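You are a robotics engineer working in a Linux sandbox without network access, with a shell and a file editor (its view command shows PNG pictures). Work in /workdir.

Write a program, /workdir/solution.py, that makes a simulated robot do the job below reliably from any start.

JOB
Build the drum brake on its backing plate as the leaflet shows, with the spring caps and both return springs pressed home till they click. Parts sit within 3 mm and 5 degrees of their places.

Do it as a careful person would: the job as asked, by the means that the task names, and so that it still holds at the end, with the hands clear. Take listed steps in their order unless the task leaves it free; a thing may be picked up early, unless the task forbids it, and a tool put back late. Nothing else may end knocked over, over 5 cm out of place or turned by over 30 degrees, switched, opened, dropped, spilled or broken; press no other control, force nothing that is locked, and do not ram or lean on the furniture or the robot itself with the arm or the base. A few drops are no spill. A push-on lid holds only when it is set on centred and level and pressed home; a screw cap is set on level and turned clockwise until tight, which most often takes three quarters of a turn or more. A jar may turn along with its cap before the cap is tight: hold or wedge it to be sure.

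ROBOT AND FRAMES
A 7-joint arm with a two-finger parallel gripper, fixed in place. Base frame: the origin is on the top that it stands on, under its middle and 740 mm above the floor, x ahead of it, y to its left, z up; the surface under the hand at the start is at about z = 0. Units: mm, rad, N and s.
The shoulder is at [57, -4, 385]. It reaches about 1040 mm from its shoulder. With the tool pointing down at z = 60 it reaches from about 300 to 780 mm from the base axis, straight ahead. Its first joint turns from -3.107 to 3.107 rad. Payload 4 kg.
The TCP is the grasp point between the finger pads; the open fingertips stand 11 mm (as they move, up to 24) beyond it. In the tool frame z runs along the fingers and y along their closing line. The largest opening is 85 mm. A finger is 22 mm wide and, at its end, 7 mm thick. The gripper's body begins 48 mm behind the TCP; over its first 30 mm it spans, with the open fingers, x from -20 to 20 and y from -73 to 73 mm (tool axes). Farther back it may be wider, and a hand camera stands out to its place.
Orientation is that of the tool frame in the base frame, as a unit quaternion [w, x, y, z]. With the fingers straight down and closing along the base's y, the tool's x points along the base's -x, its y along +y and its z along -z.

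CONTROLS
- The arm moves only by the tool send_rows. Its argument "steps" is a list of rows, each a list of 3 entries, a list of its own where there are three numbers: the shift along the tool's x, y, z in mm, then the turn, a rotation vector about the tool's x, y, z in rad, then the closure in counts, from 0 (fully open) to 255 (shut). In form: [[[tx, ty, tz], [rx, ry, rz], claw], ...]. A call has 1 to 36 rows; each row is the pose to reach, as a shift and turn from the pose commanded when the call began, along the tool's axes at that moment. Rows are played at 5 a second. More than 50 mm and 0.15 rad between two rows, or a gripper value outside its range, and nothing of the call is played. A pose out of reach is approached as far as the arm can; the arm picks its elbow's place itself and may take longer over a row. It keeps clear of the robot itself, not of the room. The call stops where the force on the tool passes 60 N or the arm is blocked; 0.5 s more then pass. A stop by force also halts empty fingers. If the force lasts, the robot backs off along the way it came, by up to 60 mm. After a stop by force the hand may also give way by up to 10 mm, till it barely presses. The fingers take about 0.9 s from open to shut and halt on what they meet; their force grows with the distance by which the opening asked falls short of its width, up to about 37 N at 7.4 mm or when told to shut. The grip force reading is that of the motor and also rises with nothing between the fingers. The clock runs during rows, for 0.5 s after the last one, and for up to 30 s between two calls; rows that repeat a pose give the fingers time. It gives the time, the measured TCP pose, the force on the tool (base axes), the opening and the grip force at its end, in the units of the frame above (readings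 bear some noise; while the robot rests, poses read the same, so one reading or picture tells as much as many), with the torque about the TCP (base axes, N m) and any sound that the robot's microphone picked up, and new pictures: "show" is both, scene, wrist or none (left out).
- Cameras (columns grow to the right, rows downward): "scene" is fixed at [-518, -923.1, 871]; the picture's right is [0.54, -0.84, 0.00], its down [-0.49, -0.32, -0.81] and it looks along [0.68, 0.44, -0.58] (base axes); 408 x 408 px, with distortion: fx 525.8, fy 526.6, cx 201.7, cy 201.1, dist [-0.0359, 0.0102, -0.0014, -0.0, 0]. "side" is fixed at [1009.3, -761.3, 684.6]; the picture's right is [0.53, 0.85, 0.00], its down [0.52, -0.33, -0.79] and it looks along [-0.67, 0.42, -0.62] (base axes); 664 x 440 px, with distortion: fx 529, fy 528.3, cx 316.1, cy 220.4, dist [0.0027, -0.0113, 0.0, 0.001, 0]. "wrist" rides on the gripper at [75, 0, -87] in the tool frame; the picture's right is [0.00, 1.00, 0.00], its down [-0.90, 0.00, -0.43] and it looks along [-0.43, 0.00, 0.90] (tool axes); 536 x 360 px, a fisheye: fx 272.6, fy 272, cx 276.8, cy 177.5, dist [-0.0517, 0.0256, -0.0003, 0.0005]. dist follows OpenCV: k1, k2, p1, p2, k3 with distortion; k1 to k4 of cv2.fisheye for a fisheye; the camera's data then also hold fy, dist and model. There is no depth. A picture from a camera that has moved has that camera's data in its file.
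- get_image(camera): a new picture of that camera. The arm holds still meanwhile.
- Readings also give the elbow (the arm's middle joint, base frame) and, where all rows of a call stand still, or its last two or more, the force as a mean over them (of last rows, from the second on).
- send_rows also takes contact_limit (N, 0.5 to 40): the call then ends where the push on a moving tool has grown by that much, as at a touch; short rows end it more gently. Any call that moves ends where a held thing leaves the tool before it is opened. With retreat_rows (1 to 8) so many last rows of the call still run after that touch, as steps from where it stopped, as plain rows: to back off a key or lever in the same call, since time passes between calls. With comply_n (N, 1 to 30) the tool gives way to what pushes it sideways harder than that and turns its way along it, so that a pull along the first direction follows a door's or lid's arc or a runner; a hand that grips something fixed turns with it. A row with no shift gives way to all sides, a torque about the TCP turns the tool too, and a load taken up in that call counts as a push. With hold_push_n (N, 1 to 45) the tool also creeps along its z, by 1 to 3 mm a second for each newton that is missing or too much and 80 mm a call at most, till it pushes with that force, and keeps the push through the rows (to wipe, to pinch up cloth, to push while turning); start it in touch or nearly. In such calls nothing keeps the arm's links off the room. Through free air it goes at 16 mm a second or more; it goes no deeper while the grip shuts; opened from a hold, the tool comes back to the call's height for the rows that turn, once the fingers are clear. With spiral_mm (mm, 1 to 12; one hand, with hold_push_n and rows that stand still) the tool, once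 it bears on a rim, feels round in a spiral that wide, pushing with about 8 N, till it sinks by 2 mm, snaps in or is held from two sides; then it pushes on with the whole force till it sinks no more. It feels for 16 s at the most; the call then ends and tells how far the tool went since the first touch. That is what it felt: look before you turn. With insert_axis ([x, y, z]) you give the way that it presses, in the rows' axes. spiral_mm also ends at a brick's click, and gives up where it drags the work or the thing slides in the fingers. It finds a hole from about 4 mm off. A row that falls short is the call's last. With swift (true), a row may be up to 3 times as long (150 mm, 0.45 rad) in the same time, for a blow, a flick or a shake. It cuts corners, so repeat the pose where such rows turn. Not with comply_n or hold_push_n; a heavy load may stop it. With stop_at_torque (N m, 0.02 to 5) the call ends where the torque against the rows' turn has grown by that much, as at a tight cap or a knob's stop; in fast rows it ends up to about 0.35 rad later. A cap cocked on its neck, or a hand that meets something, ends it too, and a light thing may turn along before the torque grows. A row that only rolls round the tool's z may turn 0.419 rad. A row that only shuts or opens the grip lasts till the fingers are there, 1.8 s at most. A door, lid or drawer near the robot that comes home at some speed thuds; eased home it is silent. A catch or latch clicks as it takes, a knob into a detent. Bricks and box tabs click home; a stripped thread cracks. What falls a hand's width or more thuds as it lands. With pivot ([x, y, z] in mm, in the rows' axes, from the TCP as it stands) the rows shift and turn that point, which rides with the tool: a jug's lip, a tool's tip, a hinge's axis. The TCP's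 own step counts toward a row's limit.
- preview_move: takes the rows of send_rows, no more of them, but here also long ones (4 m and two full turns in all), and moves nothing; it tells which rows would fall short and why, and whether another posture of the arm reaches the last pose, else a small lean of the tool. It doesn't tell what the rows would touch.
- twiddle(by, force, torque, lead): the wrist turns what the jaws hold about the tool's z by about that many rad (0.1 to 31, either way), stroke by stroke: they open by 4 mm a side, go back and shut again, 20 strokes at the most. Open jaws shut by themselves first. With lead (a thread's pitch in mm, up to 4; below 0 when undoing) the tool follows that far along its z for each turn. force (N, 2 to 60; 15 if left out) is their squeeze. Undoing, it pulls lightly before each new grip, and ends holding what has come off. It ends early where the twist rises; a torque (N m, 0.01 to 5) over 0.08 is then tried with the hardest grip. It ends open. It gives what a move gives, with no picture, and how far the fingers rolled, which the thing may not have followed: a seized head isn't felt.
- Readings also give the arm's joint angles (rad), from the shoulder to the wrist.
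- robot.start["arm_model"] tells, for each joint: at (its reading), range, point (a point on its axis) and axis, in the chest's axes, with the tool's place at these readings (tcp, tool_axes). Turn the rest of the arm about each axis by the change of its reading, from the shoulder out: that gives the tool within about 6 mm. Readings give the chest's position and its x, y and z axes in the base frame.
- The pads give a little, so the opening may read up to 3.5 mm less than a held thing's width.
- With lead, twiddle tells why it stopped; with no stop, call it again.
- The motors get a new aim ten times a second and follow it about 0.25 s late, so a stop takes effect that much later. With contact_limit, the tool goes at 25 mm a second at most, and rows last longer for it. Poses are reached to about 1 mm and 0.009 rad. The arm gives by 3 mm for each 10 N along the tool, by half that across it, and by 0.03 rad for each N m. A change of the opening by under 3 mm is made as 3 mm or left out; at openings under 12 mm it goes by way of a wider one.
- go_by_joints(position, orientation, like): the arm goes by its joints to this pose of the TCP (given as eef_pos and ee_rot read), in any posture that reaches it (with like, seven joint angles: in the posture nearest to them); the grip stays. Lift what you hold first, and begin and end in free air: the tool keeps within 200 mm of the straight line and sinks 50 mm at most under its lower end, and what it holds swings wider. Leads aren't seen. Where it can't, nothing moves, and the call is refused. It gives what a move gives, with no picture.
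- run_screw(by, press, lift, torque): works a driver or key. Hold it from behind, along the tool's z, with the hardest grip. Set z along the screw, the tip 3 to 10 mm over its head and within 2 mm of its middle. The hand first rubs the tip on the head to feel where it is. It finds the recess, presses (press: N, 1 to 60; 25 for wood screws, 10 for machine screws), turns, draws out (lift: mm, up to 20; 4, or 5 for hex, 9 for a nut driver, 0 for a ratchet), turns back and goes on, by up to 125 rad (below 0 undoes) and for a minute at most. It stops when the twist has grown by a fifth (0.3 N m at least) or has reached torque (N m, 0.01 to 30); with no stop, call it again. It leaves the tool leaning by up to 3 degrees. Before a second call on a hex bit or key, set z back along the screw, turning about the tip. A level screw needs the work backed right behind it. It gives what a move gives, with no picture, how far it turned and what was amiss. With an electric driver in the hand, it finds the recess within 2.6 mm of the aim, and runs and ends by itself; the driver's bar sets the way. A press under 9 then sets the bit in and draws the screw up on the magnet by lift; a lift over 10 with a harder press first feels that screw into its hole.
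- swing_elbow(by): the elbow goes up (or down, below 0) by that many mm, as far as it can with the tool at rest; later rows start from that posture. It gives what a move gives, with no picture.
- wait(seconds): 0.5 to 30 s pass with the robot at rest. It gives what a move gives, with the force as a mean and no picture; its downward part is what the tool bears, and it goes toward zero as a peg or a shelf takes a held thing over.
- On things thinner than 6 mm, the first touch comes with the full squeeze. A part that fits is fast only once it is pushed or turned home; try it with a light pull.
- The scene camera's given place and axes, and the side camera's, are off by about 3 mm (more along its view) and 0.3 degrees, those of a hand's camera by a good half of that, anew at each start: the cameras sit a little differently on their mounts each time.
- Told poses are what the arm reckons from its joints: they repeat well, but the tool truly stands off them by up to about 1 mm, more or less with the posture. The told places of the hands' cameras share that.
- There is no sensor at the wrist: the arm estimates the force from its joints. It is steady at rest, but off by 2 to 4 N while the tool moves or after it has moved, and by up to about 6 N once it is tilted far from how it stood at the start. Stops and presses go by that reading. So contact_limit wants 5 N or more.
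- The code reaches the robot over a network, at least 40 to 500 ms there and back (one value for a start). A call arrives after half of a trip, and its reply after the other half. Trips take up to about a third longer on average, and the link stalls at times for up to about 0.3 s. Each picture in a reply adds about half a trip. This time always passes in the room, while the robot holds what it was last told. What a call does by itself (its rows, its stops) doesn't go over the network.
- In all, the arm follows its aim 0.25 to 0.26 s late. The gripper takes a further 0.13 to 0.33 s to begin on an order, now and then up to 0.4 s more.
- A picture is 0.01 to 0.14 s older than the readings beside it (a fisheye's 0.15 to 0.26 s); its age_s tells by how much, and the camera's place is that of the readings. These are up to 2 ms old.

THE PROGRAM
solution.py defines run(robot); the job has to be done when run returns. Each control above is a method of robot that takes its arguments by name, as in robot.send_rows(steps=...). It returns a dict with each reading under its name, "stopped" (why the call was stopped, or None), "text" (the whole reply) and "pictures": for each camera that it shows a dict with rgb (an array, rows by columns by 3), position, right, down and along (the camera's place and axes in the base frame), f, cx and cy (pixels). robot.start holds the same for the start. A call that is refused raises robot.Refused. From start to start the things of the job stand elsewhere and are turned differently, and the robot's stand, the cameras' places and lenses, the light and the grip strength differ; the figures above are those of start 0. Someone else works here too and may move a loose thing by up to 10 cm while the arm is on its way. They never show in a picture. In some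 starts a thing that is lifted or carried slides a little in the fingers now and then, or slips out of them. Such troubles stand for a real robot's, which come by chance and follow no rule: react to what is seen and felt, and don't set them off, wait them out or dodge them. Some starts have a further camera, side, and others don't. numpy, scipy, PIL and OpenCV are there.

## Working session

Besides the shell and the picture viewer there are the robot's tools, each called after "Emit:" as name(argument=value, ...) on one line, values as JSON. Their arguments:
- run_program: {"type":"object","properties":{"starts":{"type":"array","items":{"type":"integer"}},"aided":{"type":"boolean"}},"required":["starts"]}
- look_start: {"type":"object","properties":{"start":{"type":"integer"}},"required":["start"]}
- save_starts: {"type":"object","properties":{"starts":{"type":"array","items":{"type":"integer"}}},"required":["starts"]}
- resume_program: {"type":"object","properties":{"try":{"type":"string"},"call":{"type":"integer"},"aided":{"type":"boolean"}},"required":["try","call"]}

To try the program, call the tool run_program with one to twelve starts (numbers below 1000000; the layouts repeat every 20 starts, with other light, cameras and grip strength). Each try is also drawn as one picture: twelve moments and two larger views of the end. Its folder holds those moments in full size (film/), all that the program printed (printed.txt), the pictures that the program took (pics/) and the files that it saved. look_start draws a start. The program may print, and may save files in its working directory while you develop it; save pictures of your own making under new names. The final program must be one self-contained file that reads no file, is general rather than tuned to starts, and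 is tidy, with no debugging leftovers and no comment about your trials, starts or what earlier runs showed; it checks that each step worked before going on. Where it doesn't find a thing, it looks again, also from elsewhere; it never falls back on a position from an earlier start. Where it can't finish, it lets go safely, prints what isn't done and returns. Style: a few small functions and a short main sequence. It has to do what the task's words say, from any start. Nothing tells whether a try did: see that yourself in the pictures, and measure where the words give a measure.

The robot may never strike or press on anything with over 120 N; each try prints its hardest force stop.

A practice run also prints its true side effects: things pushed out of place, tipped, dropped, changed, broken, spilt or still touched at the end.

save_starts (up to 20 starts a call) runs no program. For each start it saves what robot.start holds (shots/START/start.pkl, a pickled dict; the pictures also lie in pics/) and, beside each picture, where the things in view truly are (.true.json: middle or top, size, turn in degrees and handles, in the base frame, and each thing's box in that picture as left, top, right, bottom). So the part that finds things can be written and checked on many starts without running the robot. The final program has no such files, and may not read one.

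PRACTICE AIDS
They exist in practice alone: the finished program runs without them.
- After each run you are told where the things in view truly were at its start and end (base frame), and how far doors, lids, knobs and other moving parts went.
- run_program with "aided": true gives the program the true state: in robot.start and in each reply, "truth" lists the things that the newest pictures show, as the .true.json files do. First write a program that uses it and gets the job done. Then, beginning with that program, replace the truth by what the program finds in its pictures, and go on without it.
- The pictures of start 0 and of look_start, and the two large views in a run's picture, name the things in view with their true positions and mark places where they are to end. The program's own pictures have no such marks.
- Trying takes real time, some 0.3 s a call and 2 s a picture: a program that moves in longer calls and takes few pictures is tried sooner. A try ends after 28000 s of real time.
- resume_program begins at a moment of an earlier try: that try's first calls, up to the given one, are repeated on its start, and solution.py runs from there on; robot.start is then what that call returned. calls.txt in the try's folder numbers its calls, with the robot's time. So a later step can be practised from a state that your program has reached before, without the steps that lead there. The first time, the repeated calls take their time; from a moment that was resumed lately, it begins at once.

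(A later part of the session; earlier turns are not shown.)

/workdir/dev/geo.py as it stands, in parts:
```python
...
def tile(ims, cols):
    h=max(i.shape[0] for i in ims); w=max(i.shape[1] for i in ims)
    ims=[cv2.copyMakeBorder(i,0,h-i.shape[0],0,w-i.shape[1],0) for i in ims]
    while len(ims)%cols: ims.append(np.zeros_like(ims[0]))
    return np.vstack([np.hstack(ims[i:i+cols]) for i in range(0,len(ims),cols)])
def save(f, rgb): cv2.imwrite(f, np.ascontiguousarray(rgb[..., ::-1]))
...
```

Emit:
run_program(starts=[9], aided=true)

```text
start 9: the program ran to its end; ended at 67 s after 50 calls; force stops 0; side effects: none; picture: runs/005_start9/film.png
truly, at the start (base frame, mm): brake cam middle [675.0, -260.0, 30.0], turned 0.0 degrees; leading brakeshoe middle [179.0, -352.0, 27.0], turned 0.0 degrees; anchor pin middle [650.0, -320.0, 26.0], turned 0.0 degrees; steady spring middle [90.0, -260.0, 20.0], turned 0.0 degrees; trailing brakeshoe middle [560.0, -353.0, 27.0], turned 0.0 degrees; anchor pin middle [702.0, -320.0, 26.0], turned 0.0 degrees; steady spring middle [38.0, -260.0, 20.0], turned 0.0 degrees; spring cap middle [90.0, -317.0, 17.0], turned 0.0 degrees; return spring middle [65.0, -422.0, 25.0], turned 90.0 degrees; spring cap middle [38.0, -317.0, 17.0], turned 0.0 degrees; return spring middle [675.0, -422.0, 25.0], turned 90.0 degrees; backing plate middle [370.0, -345.0, 47.0], turned 0.0 degrees; brake board middle [370.0, -355.0, 12.0], turned 0.0 degrees; brake leaflet middle [445.0, -57.0, 133.0], turned -8.0 degrees
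truly, at the end (base frame, mm): brake cam middle [675.0, -260.0, 30.0], turned 0.0 degrees; leading brakeshoe middle [179.0, -352.0, 27.0], turned 0.0 degrees; anchor pin middle [650.0, -320.0, 26.0], turned 0.0 degrees; steady spring middle [90.0, -260.0, 20.0], turned 0.0 degrees; trailing brakeshoe middle [560.0, -353.0, 27.0], turned 0.0 degrees; anchor pin middle [702.0, -320.0, 26.0], turned 0.0 degrees; steady spring middle [38.0, -260.0, 20.0], turned 0.0 degrees; spring cap middle [90.0, -317.0, 17.0], turned 0.0 degrees; return spring middle [65.0, -422.0, 25.0], turned 90.0 degrees; spring cap middle [38.0, -317.0, 17.0], turned 0.0 degrees; return spring middle [675.0, -422.0, 25.0], turned 90.0 degrees; backing plate middle [370.0, -345.0, 47.0], turned 0.0 degrees; brake board middle [370.0, -355.0, 12.0], turned 0.0 degrees; brake leaflet middle [445.0, -57.0, 133.0], turned -8.0 degrees
0.    0.   -5.66] [-0.7, -1.6, 0.3]
[0, -0.3, 0] [-0.3  -0.1   0.    0.    0.   -5.66] [-0.5, -1.2, 0.8]
[0, -0.3, 0] [-0.3   0.2   0.    0.    0.   -5.66] [-0.8, -1.4, 0.6]
[0, -0.3, 0] [-0.3   0.5   0.    0.    0.   -5.66] [-0.6, -1.5, 0.4]
[0, -0.3, 0] [ 0.1  -0.1  -0.3   0.    0.   -5.66] [-0.7, -1.4, 0.3]
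[70, 0, 0] [-0.1  -0.2  -0.6  -0.    2.83 -5.66] [0.6, -0.2, 0.2]
    [-0.3   0.    0.3   0.    0.   -5.66] [-0.3, -0.7, 0.0]
[0, 0, -30] [-0.3   0.2  -0.4   2.83  0.   -5.66] [0.3, -2.2, -0.9]
    [-0.2   0.   -0.1   0.    0.   -5.66] [0.4, -2.2, -0.7]
[0, 0, -30] [ 0.6   0.2   0.    0.    0.   -5.66] [0.4, -1.8, -0.5]
    [ 0.7  -0.1   0.2   0.    0.   -5.66] [0.4, -1.8, -0.3]
[0, 0, 30] [ 0.3  -0.5  -0.1   0.    0.   -5.66] [1.0, -1.4, -0.6]
    [ 0.3  -0.1  -0.2   0.    0.   -5.66] [1.0, -1.2, -0.7]
[0, -70, 0] [ 0.   -0.1  -0.2   2.83  0.   -5.66] [-0.1, -0.2, -1.2]
    [ 0.2   0.4  -0.1   0.    0.   -5.66] [-0.2, -0.1, -0.8]
[0, 0, -30] [-0.4   0.6  -0.1   2.83  0.   -5.66] [0.6, -0.8, -1.0]
    [-0.2   0.3  -0.1   0.    0.   -5.66] [0.6, -1.0, -0.8]
[0, 0, 30] [ 0.    0.    0.3   0.   -2.83 -5.66] [1.1, 0.0, -1.6]
    [-0.1   0.   -0.1   0.    0.   -5.66] [1.1, -0.2, -1.5]
[-140, 70, 0] [-0.3   0.2   0.5   0.   -2.83 -5.66] [0.3, -1.3, 0.1]
    [ 0.1   0.    0.1   0.    0.   -5.66] [0.0, -1.9, -0.1]
[0, 0, -10] [ 0.3   0.   -0.7   2.83  0.   -5.66] [0.5, -3.1, 0.2]
    [ 0.4  -0.2  -0.3   0.    0.   -5.66] [0.4, -3.0, 0.4]
[0, 0, -10] [-0.9   0.3  -0.6   0.    0.   -5.66] [0.2, -2.5, -0.2]
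    [-0.7   0.2  -0.2   0.    0.   -5.66] [0.3, -2.7, -0.3]
[0, 0, -10] [-0.1  -0.4   0.2   0.    0.   -5.66] [0.2, -0.8, 0.1]
    [-0.1  -0.3   0.3   0.    0.   -5.66] [0.3, -1.0, -0.1]
fix [-0.1  -0.3   0.2   0.    0.    2.83]
fix [ 0.7   0.3  -1.    0.    0.    2.83]
fix [-0.3   0.    0.2   0.    0.    2.83]
fix [-0.2   0.    0.1   0.    0.   -5.66]
fix [-0.2   0.    0.1   0.    0.    5.66]
cl [-0.2   0.4  -0.2   0.    0.    2.83] None 64.4
cl [0.   0.   0.3  0.   0.   2.83] None 65.4
cl [-0.2   0.5   0.1   0.    0.    2.83] None 66.4
time: 66.4
eef_pos: [299.8, -344.5, 105.1]
ee_rot: [0.0, 0.708, -0.706, 0.0]
contact_force: [0.6, -0.9, -0.5]
torque: [0.1, 0.05, 0.04]
finger_gap: 85.1
gripper_force: 0.1
joint angles: [-0.995, 0.735, -0.044, 1.951, 0.065, 0.456, -0.661]
elbow: [209.0, -240.1, 696.9]
joints allow a turn about the tool's z of: [3.491, -4.712]
chest position: [-0.0, -0.1, 384.9]
chest axes: [[1.0, 0.0, 0.0], [0.0, 1.0, 0.0], [0.0, 0.0, 1.0]]
```

```bash
cd /workdir; cat runs/005_start9/printed.txt
```

```text
time: 5.2
eef_pos: [369.9, -345.1, 179.7]
ee_rot: [0.0, -0.706, 0.708, 0.0]
contact_force: [-0.4, -1.5, 0.3]
torque: [0.17, -0.08, 0.1]
finger_gap: 85.1
gripper_force: 0.1
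joint angles: [-0.878, 0.646, -0.056, 1.758, 0.049, 0.74, -0.777]
elbow: [217.0, -198.0, 720.9]
chest position: [-0.0, -0.1, 384.9]
chest axes: [[1.0, 0.0, 0.0], [0.0, 1.0, 0.0], [0.0, 0.0, 1.0]]
gbj [-0.1  -0.1  -0.3   0.    0.   -2.83]
still [ 0.   -0.2   0.    0.    0.   -5.66] 6.2 [-0.1, -1.6, 0.4]
still [ 0.   -0.2   0.    0.    0.   -5.66] 7.2 [-0.1, -1.6, 0.3]
still [ 0.   -0.2   0.    0.    0.   -5.66] 8.2 [-0.1, -1.6, 0.4]
[0.3, 0, 0] [-0.3  -0.2   0.    0.    0.   -5.66] [-0.2, -1.6, 0.2]
[0.3, 0, 0] [ 0.3   0.2  -0.1   0.    0.   -2.83] [-0.1, -1.4, 1.6]
[0.3, 0, 0] [-0.1   0.1  -0.2   0.    0.   -5.66] [-0.1, -1.6, 1.9]
[0.3, 0, 0] [-0.4   0.1  -0.2   0.    0.   -5.66] [-0.1, -1.7, 1.7]
[-0.3, 0, 0] [-0.1   0.1  -0.2   0.    0.   -5.66] [0.0, -1.6, 1.7]
[-0.3, 0, 0] [ 0.2   0.1  -0.2   0.    0.   -5.66] [0.1, -1.6, 1.7]
[-0.3, 0, 0] [-0.5  -0.3  -0.4   0.    0.   -5.66] [0.0, -1.7, 1.1]
[-0.3, 0, 0] [-0.1  -0.3  -0.2   0.    0.   -5.66] [-0.1, -1.5, 0.9]
[0, 0.3, 0] [-0.1  -0.6  -0.3   0.    0.   -5.66] [0.0, -2.0, 0.9]
[0, 0.3, 0] [-0.3   0.3   0.    0.    0.   -5.66] [-0.5, -1.1, 0.6]
[0, 0.3, 0] [-0.3  -0.1   0.    0.    0.   -5.66] [-0.7, -1.4, 0.3]
[0, 0.3, 0] [-0.3  -0.4   0.    0.    0.   -5.66] [-0.7, -1.6, 0.3]
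[0, -0.3, 0] [-0.3  -0.1   0.    0.    0.   -5.66] [-0.5, -1.2, 0.8]
[0, -0.3, 0] [-0.3   0.2   0.    0.    0.   -5.66] [-0.8, -1.4, 0.6]
[0, -0.3, 0] [-0.3   0.5   0.    0.    0.   -5.66] [-0.6, -1.5, 0.4]
[0, -0.3, 0] [ 0.1  -0.1  -0.3   0.    0.   -5.66] [-0.7, -1.4, 0.3]
[70, 0, 0] [-0.1  -0.2  -0.6  -0.    2.83 -5.66] [0.6, -0.2, 0.2]
    [-0.3   0.    0.3   0.    0.   -5.66] [-0.3, -0.7, 0.0]
[0, 0, -30] [-0.3   0.2  -0.4   2.83  0.   -5.66] [0.3, -2.2, -0.9]
    [-0.2   0.   -0.1   0.    0.   -5.66] [0.4, -2.2, -0.7]
[0, 0, -30] [ 0.6   0.2   0.    0.    0.   -5.66] [0.4, -1.8, -0.5]
    [ 0.7  -0.1   0.2   0.    0.   -5.66] [0.4, -1.8, -0.3]
[0, 0, 30] [ 0.3  -0.5  -0.1   0.    0.   -5.66] [1.0, -1.4, -0.6]
    [ 0.3  -0.1  -0.2   0.    0.   -5.66] [1.0, -1.2, -0.7]
[0, -70, 0] [ 0.   -0.1  -0.2   2.83  0.   -5.66] [-0.1, -0.2, -1.2]
    [ 0.2   0.4  -0.1   0.    0.   -5.66] [-0.2, -0.1, -0.8]
[0, 0, -30] [-0.4   0.6  -0.1   2.83  0.   -5.66] [0.6, -0.8, -1.0]
    [-0.2   0.3  -0.1   0.    0.   -5.66] [0.6, -1.0, -0.8]
[0, 0, 30] [ 0.    0.    0.3   0.   -2.83 -5.66] [1.1, 0.0, -1.6]
    [-0.1   0.   -0.1   0.    0.   -5.66] [1.1, -0.2, -1.5]
[-140, 70, 0] [-0.3   0.2   0.5   0.   -2.83 -5.66] [0.3, -1.3, 0.1]
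    [ 0.1   0.    0.1   0.    0.   -5.66] [0.0, -1.9, -0.1]
[0, 0, -10] [ 0.3   0.   -0.7   2.83  0.   -5.66] [0.5, -3.1, 0.2]
    [ 0.4  -0.2  -0.3   0.    0.   -5.66] [0.4, -3.0, 0.4]
[0, 0, -10] [-0.9   0.3  -0.6   0.    0.   -5.66] [0.2, -2.5, -0.2]
    [-0.7   0.2  -0.2   0.    0.   -5.66] [0.3, -2.7, -0.3]
[0, 0, -10] [-0.1  -0.4   0.2   0.    0.   -5.66] [0.2, -0.8, 0.1]
    [-0.1  -0.3   0.3   0.    0.   -5.66] [0.3, -1.0, -0.1]
fix [-0.1  -0.3   0.2   0.    0.    2.83]
fix [ 0.7   0.3  -1.    0.    0.    2.83]
fix [-0.3   0.    0.2   0.    0.    2.83]
fix [-0.2   0.    0.1   0.    0.   -5.66]
fix [-0.2   0.    0.1   0.    0.    5.66]
cl [-0.2   0.4  -0.2   0.    0.    2.83] None 64.4
cl [0.   0.   0.3  0.   0.   2.83] None 65.4
cl [-0.2   0.5   0.1   0.    0.    2.83] None 66.4
time: 66.4
eef_pos: [299.8, -344.5, 105.1]
ee_rot: [0.0, 0.708, -0.706, 0.0]
contact_force: [0.6, -0.9, -0.5]
torque: [0.1, 0.05, 0.04]
finger_gap: 85.1
gripper_force: 0.1
joint angles: [-0.995, 0.735, -0.044, 1.951, 0.065, 0.456, -0.661]
elbow: [209.0, -240.1, 696.9]
joints allow a turn about the tool's z of: [3.491, -4.712]
chest position: [-0.0, -0.1, 384.9]
chest axes: [[1.0, 0.0, 0.0], [0.0, 1.0, 0.0], [0.0, 0.0, 1.0]]
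```

```bash
cd /workdir; cat > dev/base.py <<'EOF'
import numpy as np, cv2, pickle
from scipy.spatial.transform import Rotation as Rot
np.set_printoptions(precision=2, suppress=True, linewidth=150)

def rot_of(q):
    return Rot.from_quat([q[1], q[2], q[3], q[0]]).as_matrix()

def down(yaw, pitch=0.0):
    c, s = np.cos(yaw), np.sin(yaw)
    R = np.array([[c, s, 0], [s, -c, 0], [0, 0, -1.0]])
    return R @ Rot.from_rotvec([0, pitch, 0]).as_matrix()
def claw_of(gap): return int(np.clip(round((85.2-gap)/0.335), 0, 255)) if gap > 0 else 255
def tip_of(gap): return np.sqrt(57.5**2 - (gap/2-5.7)**2) - 33
LOG = []
class Arm:
    def __init__(s, robot):
        s.r = robot; s.claw = 0; s.ap = np.zeros(3); s.aR = np.eye(3); s.note(robot.start, 1)
    def note(s, r, trust):
        s.last = r; s.p = np.array(r['eef_pos'], float); s.R = rot_of(r['ee_rot'])
        s.ap = s.ap + trust*(s.p - s.ap)
        s.aR = Rot.from_rotvec(trust*Rot.from_matrix(s.R @ s.aR.T).as_rotvec()).as_matrix() @ s.aR
    def move(s, p=None, R=None, gap=None, step=40, hold=0, tag=None, trust=0.2, **kw):
        p0, R0 = s.ap, s.aR
        p = p0 if p is None else np.array(p, float); R = R0 if R is None else R
        if gap is not None: s.claw = claw_of(gap)
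        d = R0.T @ (p - p0); w = Rot.from_matrix(R0.T @ R).as_rotvec()
        n = int(min(36-hold, max(1, np.ceil(np.linalg.norm(d) / step), np.ceil(np.linalg.norm(w) / 0.14))))
        rows = [[(d * k / n).tolist(), (w * k / n).tolist(), s.claw] for k in range(1, n + 1)]
        rows += [rows[-1]] * hold
        if tag: kw['show'] = 'wrist'
        r = s.r.send_rows(steps=rows, **kw)
        s.ap, s.aR = p, R
        s.note(r, 1 if r['stopped'] or 'hold_push_n' in kw else trust)
        if tag: LOG.append((tag, r))
        return r
    def joints(s, p, R):
        x,y,z,w = Rot.from_matrix(R).as_quat(); az = np.arctan2(p[1], p[0]-60)
        q7 = (np.arctan2(R[1,0], R[0,0]) - az + np.pi) % (2*np.pi) - np.pi
        s.note(s.r.go_by_joints(position=list(map(float,p)), orientation=[w,x,y,z], like=[az, .7, 0, 1.7, 0, .8, q7]), 1)
    def say(s, t):
        r = s.last; extra = {k: v for k, v in r.items() if k not in ('text','pictures','time','eef_pos','ee_rot','contact_force','torque','finger_gap','gripper_force','joint angles','elbow','chest position','chest axes','stopped','truth',"joints allow a turn about the tool's z of",'mean force')}
        print('%-12s'%t, r['time'], s.p, 'F', r['contact_force'], 'gap', r['finger_gap'], r['gripper_force'], r['stopped'], extra)
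EOF
cat > dev/e4.py <<'EOF'
def run(robot):
    a = Arm(robot); Z = np.array([0,0,1.]); C = np.array([370.3, -344.95, 0])
    def job(name, xy, tipz, width, yaw, to, rise, entry, yaw2=None, pitch=0, press=0, margin=12):
        R = down(np.radians(yaw), pitch); R2 = down(np.radians(yaw if yaw2 is None else yaw2), pitch)
        back = lambda R: -R[:,2]*(tip_of(width)-4) + 4*Z
        g = np.array([*xy, tipz]) + back(R); t = C + [*to, tipz + rise] + back(R2)
        print('=====', name)
        a.move(gap=width+margin)
        a.joints(g + 90*Z, R); a.move(g + 60*Z, R, hold=1, tag=name+' hover'); print(a.last['joint angles'])
        a.move(g, R, step=15, hold=1, tag=name+' at'); a.say('at')
        a.move(gap=0, hold=3, tag=name+' grip'); a.say('grip')
        a.move(g + 25*Z, step=5); a.move(g + 95*Z, hold=1, tag=name+' lifted'); a.say('lifted')
        a.move(t + 70*Z, R2); a.move(t + (entry+4)*Z, R2, step=15, hold=2, tag=name+' above'); a.say('above')
        a.move(t - 4*Z, step=1, contact_limit=8, tag=name+' touch'); a.say('touch'); print('   left', a.p - t)
        if a.p[2] - t[2] > 2.5 and not press:
            a.move(hold=3, hold_push_n=12, spiral_mm=3, tag=name+' spiral'); a.say('spiral'); print('   left', a.p - t); print(a.last['text'][-400:])
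        if press:
            a.move(hold=12, hold_push_n=press, tag=name+' press'); a.say('press'); print('   left', a.p - t); print(a.last['text'][-400:])
            a.move(a.ap + a.last['contact_force'][2]*0.27*Z, hold=1); a.say('ease')
        a.move(gap=width+7, hold=3); a.say('open')
        a.move(a.ap + 60*Z, step=15, hold=1, tag=name+' done'); a.move(a.ap + 30*Z)
        print('   truth', [(t['name'], t['centre'], t['yaw'], t['tilt'], t['foot_top_z']) for t in a.last.get('truth', []) or LOG[-1][1]['truth'] if 'yaw' in t and np.hypot(t['centre'][0]-370, t['centre'][1]+345) < 100 and name.split()[0] in t['name']])
    try:
        job('cam', (675.2,-259.9), 29, 12, -90, (0,78), 25, 11)
        job('leading', (232.3-81,-355.1), 19, 38, -90, (-81,0), 24, 26)
        job('trailing', (508.4+81,-354.85), 19, 38, -90, (81,0), 24, 26)
        job('anchor 1', (650.2,-319.9), 29.5, 19, 0, (-18,-76), 24.5, 16)
        job('anchor 2', (702.2,-319.9), 29.5, 19, 0, (18,-76), 24.5, 16)
        job('steady 1', (90.3,-260), 15, 15, 0, (-75,0), 40.5, 23)
        job('steady 2', (38.3,-260), 15, 15, 0, (75,0), 40.5, 23)
        job('cap 1', (90.3,-317), 13.5, 20, 0, (-75,0), 55, 10, press=25)
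        job('cap 2', (38.3,-317), 13.5, 20, 0, (75,0), 55, 10, press=25)
        job('return 1', (65.3,-422), 27.5, 54, 0, (0,54), 28.5, 11, yaw2=-90, press=25, margin=10)
        job('return 2', (675.2,-422), 28.2, 54, 0, (0,-54), 28.5, 11, yaw2=-90, pitch=0.14, press=25, margin=10)
        a.move([370,-345,170], down(-np.pi/2), gap=85, hold=2, tag='end')
    finally:
        pickle.dump(LOG, open('log.pkl', 'wb'))
EOF
python3 -c "
import sys; sys.path.insert(0,'dev')
from base import *
print(down(0,0.14))"
cat dev/base.py dev/e4.py > solution.py
```

```text
[[ 0.99  0.    0.14]
 [ 0.   -1.    0.  ]
 [ 0.14  0.   -0.99]]
```

Emit:
run_program(starts=[9], aided=true)

```text
start 9: the program ran to its end; ended at 391 s after 156 calls; force stops 0; side effects: none; picture: runs/006_start9/film.png
truly, at the start (base frame, mm): brake cam middle [675.0, -260.0, 30.0], turned 0.0 degrees; leading brakeshoe middle [179.0, -352.0, 27.0], turned 0.0 degrees; anchor pin middle [650.0, -320.0, 26.0], turned 0.0 degrees; steady spring middle [90.0, -260.0, 20.0], turned 0.0 degrees; trailing brakeshoe middle [560.0, -353.0, 27.0], turned 0.0 degrees; anchor pin middle [702.0, -320.0, 26.0], turned 0.0 degrees; steady spring middle [38.0, -260.0, 20.0], turned 0.0 degrees; spring cap middle [90.0, -317.0, 17.0], turned 0.0 degrees; return spring middle [65.0, -422.0, 25.0], turned 90.0 degrees; spring cap middle [38.0, -317.0, 17.0], turned 0.0 degrees; return spring middle [675.0, -422.0, 25.0], turned 90.0 degrees; backing plate middle [370.0, -345.0, 47.0], turned 0.0 degrees; brake board middle [370.0, -355.0, 12.0], turned 0.0 degrees; brake leaflet middle [445.0, -57.0, 133.0], turned -8.0 degrees
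truly, at the end (base frame, mm): brake cam middle [370.0, -268.0, 53.0], turned 3.0 degrees; leading brakeshoe middle [282.0, -298.0, 45.0], turned -29.0 degrees; anchor pin middle [352.0, -422.0, 48.0], turned 0.0 degrees; steady spring middle [240.0, -330.0, 44.0], turned 60.0 degrees; trailing brakeshoe middle [423.0, -343.0, 51.0], turned 0.0 degrees; anchor pin middle [389.0, -422.0, 50.0], turned 1.0 degrees; steady spring middle [445.0, -346.0, 61.0], turned -12.0 degrees; spring cap middle [295.0, -346.0, 74.0], turned 0.0 degrees; return spring middle [370.0, -292.0, 54.0], turned 0.0 degrees; spring cap middle [445.0, -346.0, 74.0], turned 0.0 degrees; return spring middle [370.0, -400.0, 54.0], turned 0.0 degrees; backing plate middle [370.0, -346.0, 47.0], turned 0.0 degrees; brake board middle [370.0, -355.0, 12.0], turned 0.0 degrees; brake leaflet middle [445.0, -57.0, 133.0], turned -8.0 degrees
 now lies on the row's line, as far along as the tool got"}
   left [-0.1  -0.45  2.09]
press        347.0 [ 370.4 -291.9   75.9] F [-3.1, 0.8, 25.1] gap 54.1 36.7 None {'heard': 'snap'}
   left [ 0.1  -0.95 -0.51]
rce: [-3.1, 0.8, 25.1]
mean force: [-2.56, 0.25, 22.53]
torque: [0.22, 0.29, 0.06]
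finger_gap: 54.1
gripper_force: 36.7
joint angles: [-0.592, 0.817, 0.244, 1.946, -0.445, 0.429, -0.398]
elbow: [312.0, -176.0, 672.0]
joints allow a turn about the tool's z of: [3.316, -4.887]
chest position: [-0.1, 0.0, 384.9]
chest axes: [[1.0, 0.0, 0.0003], [0.0, 1.0, -0.0002], [-0.0003, 0.0002, 1.0]]
heard: snap
ease         348.4 [ 370.4 -291.9   75.9] F [-0.1, -1.8, 9.5] gap 54.1 36.7 None {}
open         350.6 [ 370.4 -291.9   75.9] F [0.9, -1.2, 0.1] gap 60.8 0.1 None {}
   truth [('return spring', [370.0, -292.0, 54.0], 0.0, 0, [42.0, 66.0])]
===== return 2
[-0.586, 1.3, 0.218, 0.534, -0.309, 1.211, 0.728]
at           363.4 [ 672.9 -422.4   49.1] F [-0.2, -1.6, -1.5] gap 64.0 0.0 None {}
grip         365.8 [ 673.4 -422.2   49.6] F [-0.3, -0.9, 2.7] gap 54.1 36.2 None {}
lifted       369.2 [ 672.6 -422.5  143.7] F [1.2, -1.8, -0.4] gap 54.1 35.8 None {}
above        374.6 [ 370.3 -397.3   91.8] F [-0.3, -0.4, 0.0] gap 54.1 35.8 None {}
touch        379.1 [ 370.3 -397.7   79.4] F [-1.4, -1.1, 0.4] gap 54.1 35.9 stopped in row 18: the force on the tool changed by as much as was asked; the commanded pose now lies on the row's line, as far along as the tool got {'stopped in row 18': "the force on the tool changed by as much as was asked; the commanded pose now lies on the row's line, as far along as the tool got"}
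   left [ 0.   -1.04  2.45]
press        382.7 [ 370.5 -398.    75.8] F [-4.9, 7.2, 23.6] gap 54.1 36.2 None {'heard': 'snap'}
   left [ 0.2  -1.34 -1.15]
force: [-4.9, 7.2, 23.6]
mean force: [-4.64, 5.99, 21.32]
torque: [0.29, 0.14, 0.04]
finger_gap: 54.1
gripper_force: 36.2
joint angles: [-0.525, 0.918, 0.515, 1.789, -0.7, 0.494, -0.108]
elbow: [347.0, -174.0, 638.0]
joints allow a turn about the tool's z of: [3.316, -4.712]
chest position: [-0.1, 0.0, 384.9]
chest axes: [[1.0, 0.0, 0.0003], [0.0, 1.0, -0.0003], [-0.0003, 0.0003, 1.0]]
heard: snap
ease         384.1 [ 370.5 -398.    75.9] F [-2.5, 3.9, 11.4] gap 54.1 36.0 None {}
open         386.5 [ 370.5 -398.    75.8] F [-0.4, -0.6, 0.5] gap 60.8 0.1 None {}
   truth [('return spring', [370.0, -292.0, 54.0], 0.0, 0, [42.0, 66.0]), ('return spring', [370.0, -400.0, 54.0], 0.0, 0, [42.0, 66.0])]
```

```bash
cd /workdir; cut -c1-330 runs/006_start9/printed.txt | grep -v -e '^chest' -e '^elbow' -e '^joint' -e '^torque' -e '^ee_rot' -e '^finger_gap' -e '^gripper_force'
```

```text
===== cam
[-0.286, 1.157, 0.326, 0.871, -0.328, 1.155, -1.009]
at           9.6 [ 674.8 -260.1   53.8] F [0.1, -2.3, 0.1] gap 24.3 0.0 None {}
grip         12.0 [ 674.8 -260.1   54.1] F [0.0, -2.3, 0.1] gap 12.2 37.0 None {}
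lifted       15.3 [ 674.8 -260.3  147.9] F [0.1, -2.5, -1.2] gap 12.2 37.1 None {}
above        20.0 [ 370.6 -266.5   93.2] F [1.3, -1.3, -1.3] gap 12.2 37.4 None {}
touch        24.7 [ 370.4 -267.6   76.5] F [-1.7, -1.7, 4.6] gap 12.2 36.5 None {}
   left [ 0.1  -0.65 -2.  ]
open         27.3 [ 370.4 -267.5   76.5] F [-0.9, -2.4, -0.7] gap 19.2 0.1 None {}
   truth [('brake cam', [370.0, -267.0, 53.0], 0.0, 0, [34.0, 71.0])]
===== leading
[-1.36, 0.689, -0.04, 2.136, 0.061, 0.312, -0.295]
at           38.4 [ 154.8 -355.1   47.6] F [4.5, 0.8, 14.9] gap 51.8 4.6 None {}
grip         41.0 [ 151.7 -356.9   52.4] F [-2.0, 1.2, 25.7] gap 20.5 36.4 None {}
lifted       44.4 [ 150.7 -354.8  134.8] F [1.1, -2.6, -4.5] gap 7.0 37.3 None {}
above        48.0 [ 289.5 -345.7  101.6] F [-2.6, 0.7, 15.1] gap 7.0 37.2 None {}
touch        50.0 [ 289.5 -345.8  101.7] F [-0.3, -0.6, -2.1] gap 7.0 36.9 stopped in row 5: the force on the tool changed by as much as was asked; the commanded pose now lies on the row's line, as far along as the tool got {'stopped in row 5': "the force on the tool changed by as much as was asked; the commanded pose now lies o
   left [ 0.2  -0.85 35.76]
spiral       67.5 [ 287.4 -342.6  101.5] F [-1.8, -0.6, 6.6] gap 7.0 36.6 None {'the tool went since the first touch': [-2.1, 3.4, 0.0]}
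   left [-1.9   2.35 35.56]
, -0.8, 5.13]
the tool went since the first touch: [-2.1, 3.4, 0.0]
open         70.6 [ 287.4 -343.   101.7] F [0.5, -1.9, 0.0] gap 44.8 0.3 None {}
   truth [('leading brakeshoe', [327.0, -301.0, 74.0], -23.0, 31, [24.0, 123.0])]
===== trailing
[-0.449, 1.093, 0.333, 1.072, -0.351, 1.023, -0.771]
at           81.7 [ 589.2 -355.2   42.2] F [1.0, -2.1, -0.4] gap 49.9 0.1 None {}
grip         84.1 [ 589.4 -355.    42.5] F [-0.8, -2.0, -0.1] gap 39.0 36.4 None {}
lifted       87.4 [ 589.3 -354.8  136.8] F [0.2, -1.3, -3.7] gap 39.0 35.8 None {}
above        91.1 [ 451.3 -344.7   95.8] F [3.0, -0.1, -3.4] gap 39.0 36.2 None {}
touch        95.9 [ 451.1 -345.4   81.7] F [0.9, -1.6, -2.3] gap 39.0 36.2 stopped in row 19: the force on the tool changed by as much as was asked; the commanded pose now lies on the row's line, as far along as the tool got {'stopped in row 19': "the force on the tool changed by as much as was asked; the commanded pose now lies
   left [-0.2  -0.45 15.76]
spiral       104.5 [ 451.7 -344.3   69.7] F [1.0, -1.2, -2.7] gap 39.0 36.1 stopped in row 4: it sank and bears again, or is held from two sides; the commanded pose is now the measured one {'the tool went since the first touch': [0.3, 1.4, -11.0], 'stopped in row 4': 'it sank and bears again, or is held from two sides; the comma
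   left [0.4  0.65 3.76]
 0.99, 0.384, 1.525, -0.279, 0.744, -0.632]
the tool went since the first touch: [0.3, 1.4, -11.0]
stopped in row 4: it sank and bears again, or is held from two sides; the commanded pose is now the measured one
open         106.6 [ 451.8 -344.5   69.7] F [1.2, -0.2, -0.6] gap 44.8 0.1 None {}
   truth [('trailing brakeshoe', [422.0, -345.0, 59.0], 5.0, 11, [29.0, 90.0])]
===== anchor 1
[-0.414, 1.162, 0.244, 0.843, -0.246, 1.162, 0.613]
at           119.2 [ 650.7 -319.1   54. ] F [-0.4, -0.9, 0.1] gap 30.7 0.1 None {}
grip         121.5 [ 650.8 -319.2   54.4] F [-0.1, -0.9, 0.4] gap 19.2 36.9 None {}
lifted       124.9 [ 649.9 -319.5  148.5] F [2.3, -2.3, 1.0] gap 19.2 37.0 None {}
above        129.5 [ 352.2 -420.2   97.4] F [0.8, -0.1, 0.1] gap 19.2 36.5 None {}
touch        135.3 [ 352.4 -420.5   76.2] F [-0.6, 0.1, 4.6] gap 19.2 36.3 None {}
   left [ 0.1   0.45 -2.17]
open         137.8 [ 352.4 -420.5   76.2] F [-0.1, -0.8, 0.2] gap 26.2 0.1 None {}
   truth [('anchor pin', [352.0, -421.0, 48.0], 0.0, 0, [34.0, 62.0])]
===== anchor 2
[-0.407, 1.335, 0.307, 0.435, -0.302, 1.393, 0.536]
at           149.9 [ 702.5 -320.    53.5] F [0.4, -2.5, 0.0] gap 31.7 0.1 None {}
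grip         152.2 [ 702.7 -320.1   54. ] F [0.8, -1.9, 0.5] gap 18.9 36.8 None {}
lifted       155.8 [ 702.2 -320.6  148.7] F [0.2, -1.7, -0.1] gap 18.9 37.2 None {}
above        160.6 [ 388.9 -422.6   98.9] F [-0.3, -1.4, 3.4] gap 18.9 36.8 None {}
touch        163.2 [ 388.9 -421.7   97. ] F [1.2, -1.4, 2.9] gap 18.9 36.6 stopped in row 8: the force on the tool changed by as much as was asked; the commanded pose now lies on the row's line, as far along as the tool got {'stopped in row 8': "the force on the tool changed by as much as was asked; the commanded pose now lies o
   left [ 0.6  -0.75 18.63]
spiral       171.4 [ 389.  -421.4   77.4] F [1.3, -0.7, 0.2] gap 18.9 36.7 stopped in row 4: it sank and bears again, or is held from two sides; the commanded pose is now the measured one {'the tool went since the first touch': [0.3, 0.6, -19.0], 'stopped in row 4': 'it sank and bears again, or is held from two sides; the comman
   left [ 0.7  -0.45 -0.97]
 0.951, 0.258, 1.527, -0.332, 0.716, 1.176]
the tool went since the first touch: [0.3, 0.6, -19.0]
stopped in row 4: it sank and bears again, or is held from two sides; the commanded pose is now the measured one
open         173.5 [ 389.  -421.4   77.3] F [1.5, -1.0, -0.1] gap 26.2 0.1 None {}
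   truth [('anchor pin', [352.0, -421.0, 48.0], 0.0, 0, [34.0, 62.0]), ('anchor pin', [388.0, -421.0, 50.0], 0.0, 0, [36.0, 64.0])]
===== steady 1
[-1.501, 0.637, -0.052, 2.466, 0.644, 0.051, 0.815]
at           184.5 [  90.3 -259.8   38.7] F [0.5, -0.2, -0.5] gap 26.2 0.1 None {}
grip         186.8 [  90.4 -260.    38.9] F [1.0, -0.3, -0.4] gap 14.7 35.9 None {}
lifted       190.4 [  90.2 -259.6  134.1] F [1.5, -1.0, 1.4] gap 14.7 37.1 None {}
above        194.6 [ 296.  -345.   107.6] F [1.0, -0.7, 2.5] gap 14.7 37.3 None {}
touch        197.4 [ 296.2 -345.5  105.6] F [0.7, -1.2, 4.2] gap 14.7 36.9 stopped in row 9: the force on the tool changed by as much as was asked; the commanded pose now lies on the row's line, as far along as the tool got {'stopped in row 9': "the force on the tool changed by as much as was asked; the commanded pose now lies o
   left [ 0.9  -0.55 25.63]
spiral       214.5 [ 297.3 -345.6  106.4] F [1.6, 3.4, 8.7] gap 14.7 37.3 None {'the tool went since the first touch': [1.0, -0.1, 0.8]}
   left [ 2.   -0.65 26.43]
 0.85, 7.85]
the tool went since the first touch: [1.0, -0.1, 0.8]
open         217.5 [ 297.4 -343.5  107.7] F [-1.1, 0.2, 1.1] gap 22.4 0.1 None {}
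   truth []
===== steady 2
[-1.695, 0.639, -0.049, 2.468, 0.724, 0.045, 0.935]
at           228.1 [  38.2 -260.9   39.5] F [1.9, -0.7, -0.9] gap 27.5 0.0 None {}
grip         230.5 [  38.2 -260.8   39.5] F [1.8, -0.8, -1.1] gap 14.7 36.9 None {}
lifted       233.8 [  38.5 -260.5  134.6] F [0.2, -1.9, -0.4] gap 14.4 37.2 None {}
above        240.3 [ 445.1 -345.9  107.5] F [0.8, -0.3, -0.7] gap 14.4 36.3 None {}
touch        248.0 [ 445.6 -345.1   79.6] F [0.0, -2.7, -0.3] gap 14.4 36.8 stopped in row 32: the force on the tool changed by as much as was asked; the commanded pose now lies on the row's line, as far along as the tool got {'stopped in row 32': "the force on the tool changed by as much as was asked; the commanded pose now lie
   left [ 0.3  -0.15 -0.37]
open         250.1 [ 445.5 -345.1   79.6] F [-0.2, -2.9, -0.7] gap 22.4 0.2 None {}
   truth [('steady spring', [445.0, -345.0, 61.0], -11.0, 0, [53.0, 69.0])]
===== cap 1
[-1.618, 0.679, -0.19, 2.278, 0.555, 0.234, 0.925]
at           261.3 [  90.7 -316.7   37.8] F [1.1, -0.9, -0.4] gap 32.3 0.0 None {}
grip         263.4 [  90.7 -316.8   38. ] F [1.5, -1.4, -0.6] gap 19.8 36.7 None {}
lifted       266.8 [  89.7 -316.8  132.7] F [1.2, -2.1, -0.5] gap 19.8 36.9 None {}
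above        270.9 [ 295.6 -345.8  106.8] F [0.1, -0.9, -1.6] gap 19.8 36.5 None {}
touch        275.1 [ 295.5 -345.5   96. ] F [1.9, -2.9, -0.4] gap 19.8 37.4 stopped in row 16: the force on the tool changed by as much as was asked; the commanded pose now lies on the row's line, as far along as the tool got {'stopped in row 16': "the force on the tool changed by as much as was asked; the commanded pose now lie
   left [ 0.2  -0.55  3.16]
press        278.7 [ 297.1 -345.4   73.9] F [0.0, 4.2, 18.6] gap 19.5 37.0 None {'heard': 'snap'}
   left [  1.8   -0.45 -18.94]
t_force: [0.0, 4.2, 18.6]
mean force: [0.08, 2.83, 16.55]
heard: snap
ease         280.1 [ 297.1 -345.4   73.9] F [1.6, 2.3, 8.4] gap 19.5 36.8 None {}
open         282.5 [ 297.1 -345.4   73.8] F [0.1, -0.8, 1.2] gap 27.2 0.0 None {}
   truth [('spring cap', [295.0, -346.0, 74.0], 0.0, 0, [69.0, 79.0])]
===== cap 2
[-1.791, 0.679, -0.194, 2.281, 0.543, 0.227, 1.103]
at           292.8 [  39.2 -317.3   37.1] F [0.6, -3.1, -0.4] gap 32.3 0.1 None {}
grip         295.3 [  39.2 -317.4   37.3] F [0.5, -2.8, -0.3] gap 19.8 36.6 None {}
lifted       298.9 [  38.5 -317.3  133.2] F [0.6, -2.6, -1.4] gap 19.8 37.3 None {}
above        304.3 [ 445.  -345.4  106.5] F [0.4, -1.0, -1.6] gap 19.8 37.1 None {}
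touch        308.5 [ 445.9 -345.2   95.5] F [-0.9, -2.8, 1.4] gap 19.8 36.6 stopped in row 16: the force on the tool changed by as much as was asked; the commanded pose now lies on the row's line, as far along as the tool got {'stopped in row 16': "the force on the tool changed by as much as was asked; the commanded pose now lie
   left [ 0.6  -0.25  2.66]
press        312.1 [ 447.7 -345.2   76.8] F [-3.4, 3.7, 23.2] gap 19.5 36.7 None {'heard': 'snap'}
   left [  2.4   -0.25 -16.04]
orce: [-3.4, 3.7, 23.2]
mean force: [-2.0, 2.31, 17.21]
heard: snap
ease         313.4 [ 447.7 -345.3   76.8] F [1.3, 1.3, 11.5] gap 19.5 37.0 None {}
open         315.8 [ 447.7 -345.2   76.8] F [-0.1, -2.4, -0.7] gap 27.5 0.1 None {}
   truth [('spring cap', [295.0, -346.0, 74.0], 0.0, 0, [69.0, 79.0]), ('spring cap', [445.0, -346.0, 74.0], 0.0, 0, [69.0, 79.0])]
===== return 1
[-1.662, 0.74, -0.145, 1.943, 0.213, 0.473, 1.365]
at           327.4 [  65.6 -421.9   47.8] F [0.6, -1.7, 0.3] gap 64.3 0.1 None {}
grip         329.7 [  65.6 -422.    48.2] F [0.6, -1.4, 0.5] gap 54.1 36.7 None {}
lifted       333.1 [  65.5 -422.4  142.9] F [0.2, -1.7, 0.4] gap 54.1 36.5 None {}
above        338.4 [ 370.  -290.9   91.9] F [0.2, -2.3, -0.5] gap 54.1 36.4 None {}
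touch        343.4 [ 370.2 -291.4   78.5] F [2.3, -2.3, 1.9] gap 54.1 36.2 stopped in row 20: the force on the tool changed by as much as was asked; the commanded pose now lies on the row's line, as far along as the tool got {'stopped in row 20': "the force on the tool changed by as much as was asked; the commanded pose now lies
   left [-0.1  -0.45  2.09]
press        347.0 [ 370.4 -291.9   75.9] F [-3.1, 0.8, 25.1] gap 54.1 36.7 None {'heard': 'snap'}
   left [ 0.1  -0.95 -0.51]
rce: [-3.1, 0.8, 25.1]
mean force: [-2.56, 0.25, 22.53]
heard: snap
ease         348.4 [ 370.4 -291.9   75.9] F [-0.1, -1.8, 9.5] gap 54.1 36.7 None {}
open         350.6 [ 370.4 -291.9   75.9] F [0.9, -1.2, 0.1] gap 60.8 0.1 None {}
   truth [('return spring', [370.0, -292.0, 54.0], 0.0, 0, [42.0, 66.0])]
===== return 2
[-0.586, 1.3, 0.218, 0.534, -0.309, 1.211, 0.728]
at           363.4 [ 672.9 -422.4   49.1] F [-0.2, -1.6, -1.5] gap 64.0 0.0 None {}
grip         365.8 [ 673.4 -422.2   49.6] F [-0.3, -0.9, 2.7] gap 54.1 36.2 None {}
lifted       369.2 [ 672.6 -422.5  143.7] F [1.2, -1.8, -0.4] gap 54.1 35.8 None {}
above        374.6 [ 370.3 -397.3   91.8] F [-0.3, -0.4, 0.0] gap 54.1 35.8 None {}
touch        379.1 [ 370.3 -397.7   79.4] F [-1.4, -1.1, 0.4] gap 54.1 35.9 stopped in row 18: the force on the tool changed by as much as was asked; the commanded pose now lies on the row's line, as far along as the tool got {'stopped in row 18': "the force on the tool changed by as much as was asked; the commanded pose now lie
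   left [ 0.   -1.04  2.45]
press        382.7 [ 370.5 -398.    75.8] F [-4.9, 7.2, 23.6] gap 54.1 36.2 None {'heard': 'snap'}
   left [ 0.2  -1.34 -1.15]
force: [-4.9, 7.2, 23.6]
mean force: [-4.64, 5.99, 21.32]
heard: snap
ease         384.1 [ 370.5 -398.    75.9] F [-2.5, 3.9, 11.4] gap 54.1 36.0 None {}
open         386.5 [ 370.5 -398.    75.8] F [-0.4, -0.6, 0.5] gap 60.8 0.1 None {}
   truth [('return spring', [370.0, -292.0, 54.0], 0.0, 0, [42.0, 66.0]), ('return spring', [370.0, -400.0, 54.0], 0.0, 0, [42.0, 66.0])]
```

```bash
cd /workdir; cp runs/006_start9/log.pkl dev/log6.pkl; python3 -c "
import sys;sys.path.insert(0,'dev')
from geo import *
L=pickle.load(open('dev/log6.pkl','rb'))
def im(i):
    a=L[i][1]['pictures']['wrist']['rgb'][::-1,::-1].copy(); cv2.putText(a,'%d %s'%(i,L[i][0]),(60,350),0,.6,(255,255,0),2); return a
for i,(t,r) in enumerate(L[:16]): print(i,t,[(x['centre'],x['yaw']) for x in r['truth'] if 'leading' in x['name']])
save('pics/a1.png',tile([im(i) for i in (3,4,7,8,10,11,18,19,20)],3))
"
```

```text
0 cam hover [([179.0, -352.0, 27.0], 0.0)]
1 cam at [([179.0, -352.0, 27.0], 0.0)]
2 cam grip [([179.0, -352.0, 27.0], 0.0)]
3 cam lifted [([179.0, -352.0, 27.0], 0.0)]
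4 cam above [([179.0, -352.0, 27.0], 0.0)]
5 cam touch [([179.0, -352.0, 27.0], 0.0)]
6 cam done [([179.0, -352.0, 27.0], 0.0)]
7 leading hover [([179.0, -327.0, 27.0], 1.0)]
8 leading at [([178.0, -304.0, 27.0], 2.0)]
9 leading grip [([180.0, -304.0, 27.0], 1.0)]
10 leading lifted [([203.0, -325.0, 109.0], -31.0)]
11 leading above [([342.0, -316.0, 76.0], -31.0)]
12 leading touch [([342.0, -316.0, 76.0], -31.0)]
13 leading spiral [([339.0, -311.0, 76.0], -29.0)]
14 leading done [([327.0, -301.0, 74.0], -23.0)]
15 trailing hover [([327.0, -301.0, 74.0], -23.0)]
```

View /workdir/pics/a1.png

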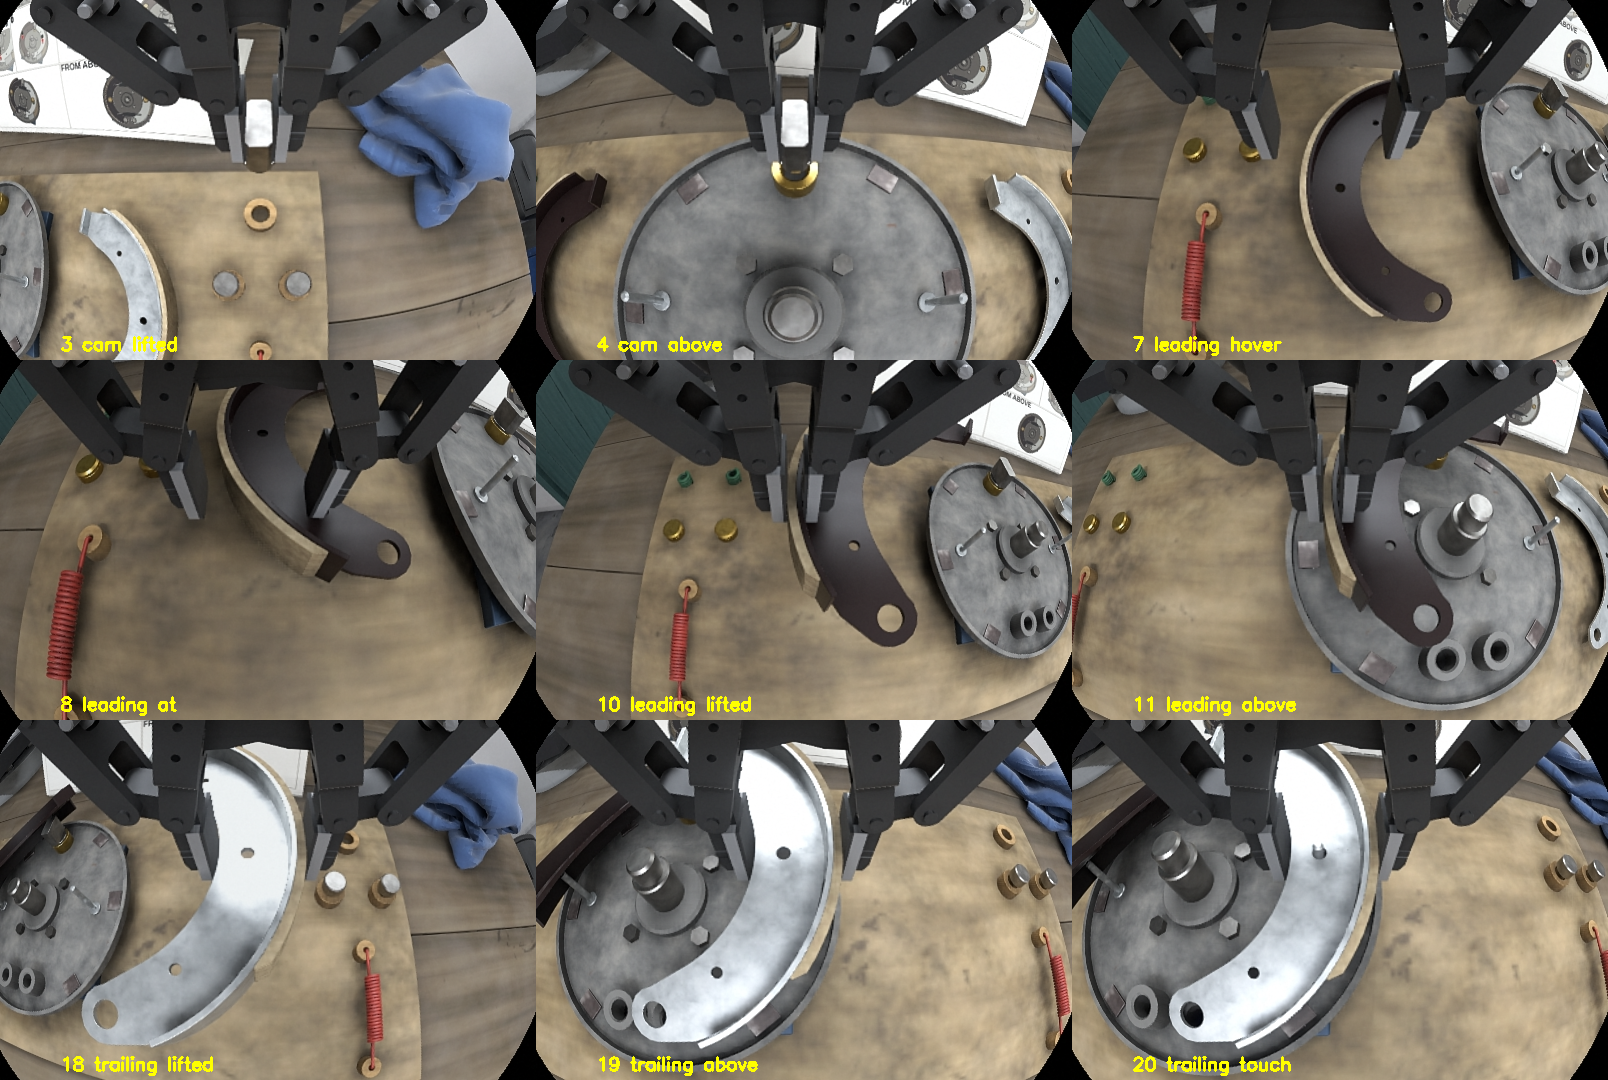

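```bash
cd /workdir; python3 -c "
import sys;sys.path.insert(0,'dev')
from geo import *
L=pickle.load(open('dev/log6.pkl','rb'))
D={t:r for t,r in L}
def im(t,x0,x1,y0,y1,s):
    a=D[t]['pictures']['wrist']['rgb'][y0:y1,x0:x1][::-1,::-1]; a=cv2.resize(a,None,fx=s,fy=s,interpolation=cv2.INTER_CUBIC); cv2.putText(a,t,(5,20),0,.6,(255,255,0),2); return a
r1=np.hstack([im(t,222,332,165,285,3.4) for t in ('cam above','anchor 1 above','steady 2 above','cap 2 above','cap 2 done')])
r2=np.hstack([im(t,120,432,120,300,3) for t in ('return 1 above','return 2 lifted')])
save('pics/a1.png',tile([r1,r2],1))
"
```

```text
(no output)
```

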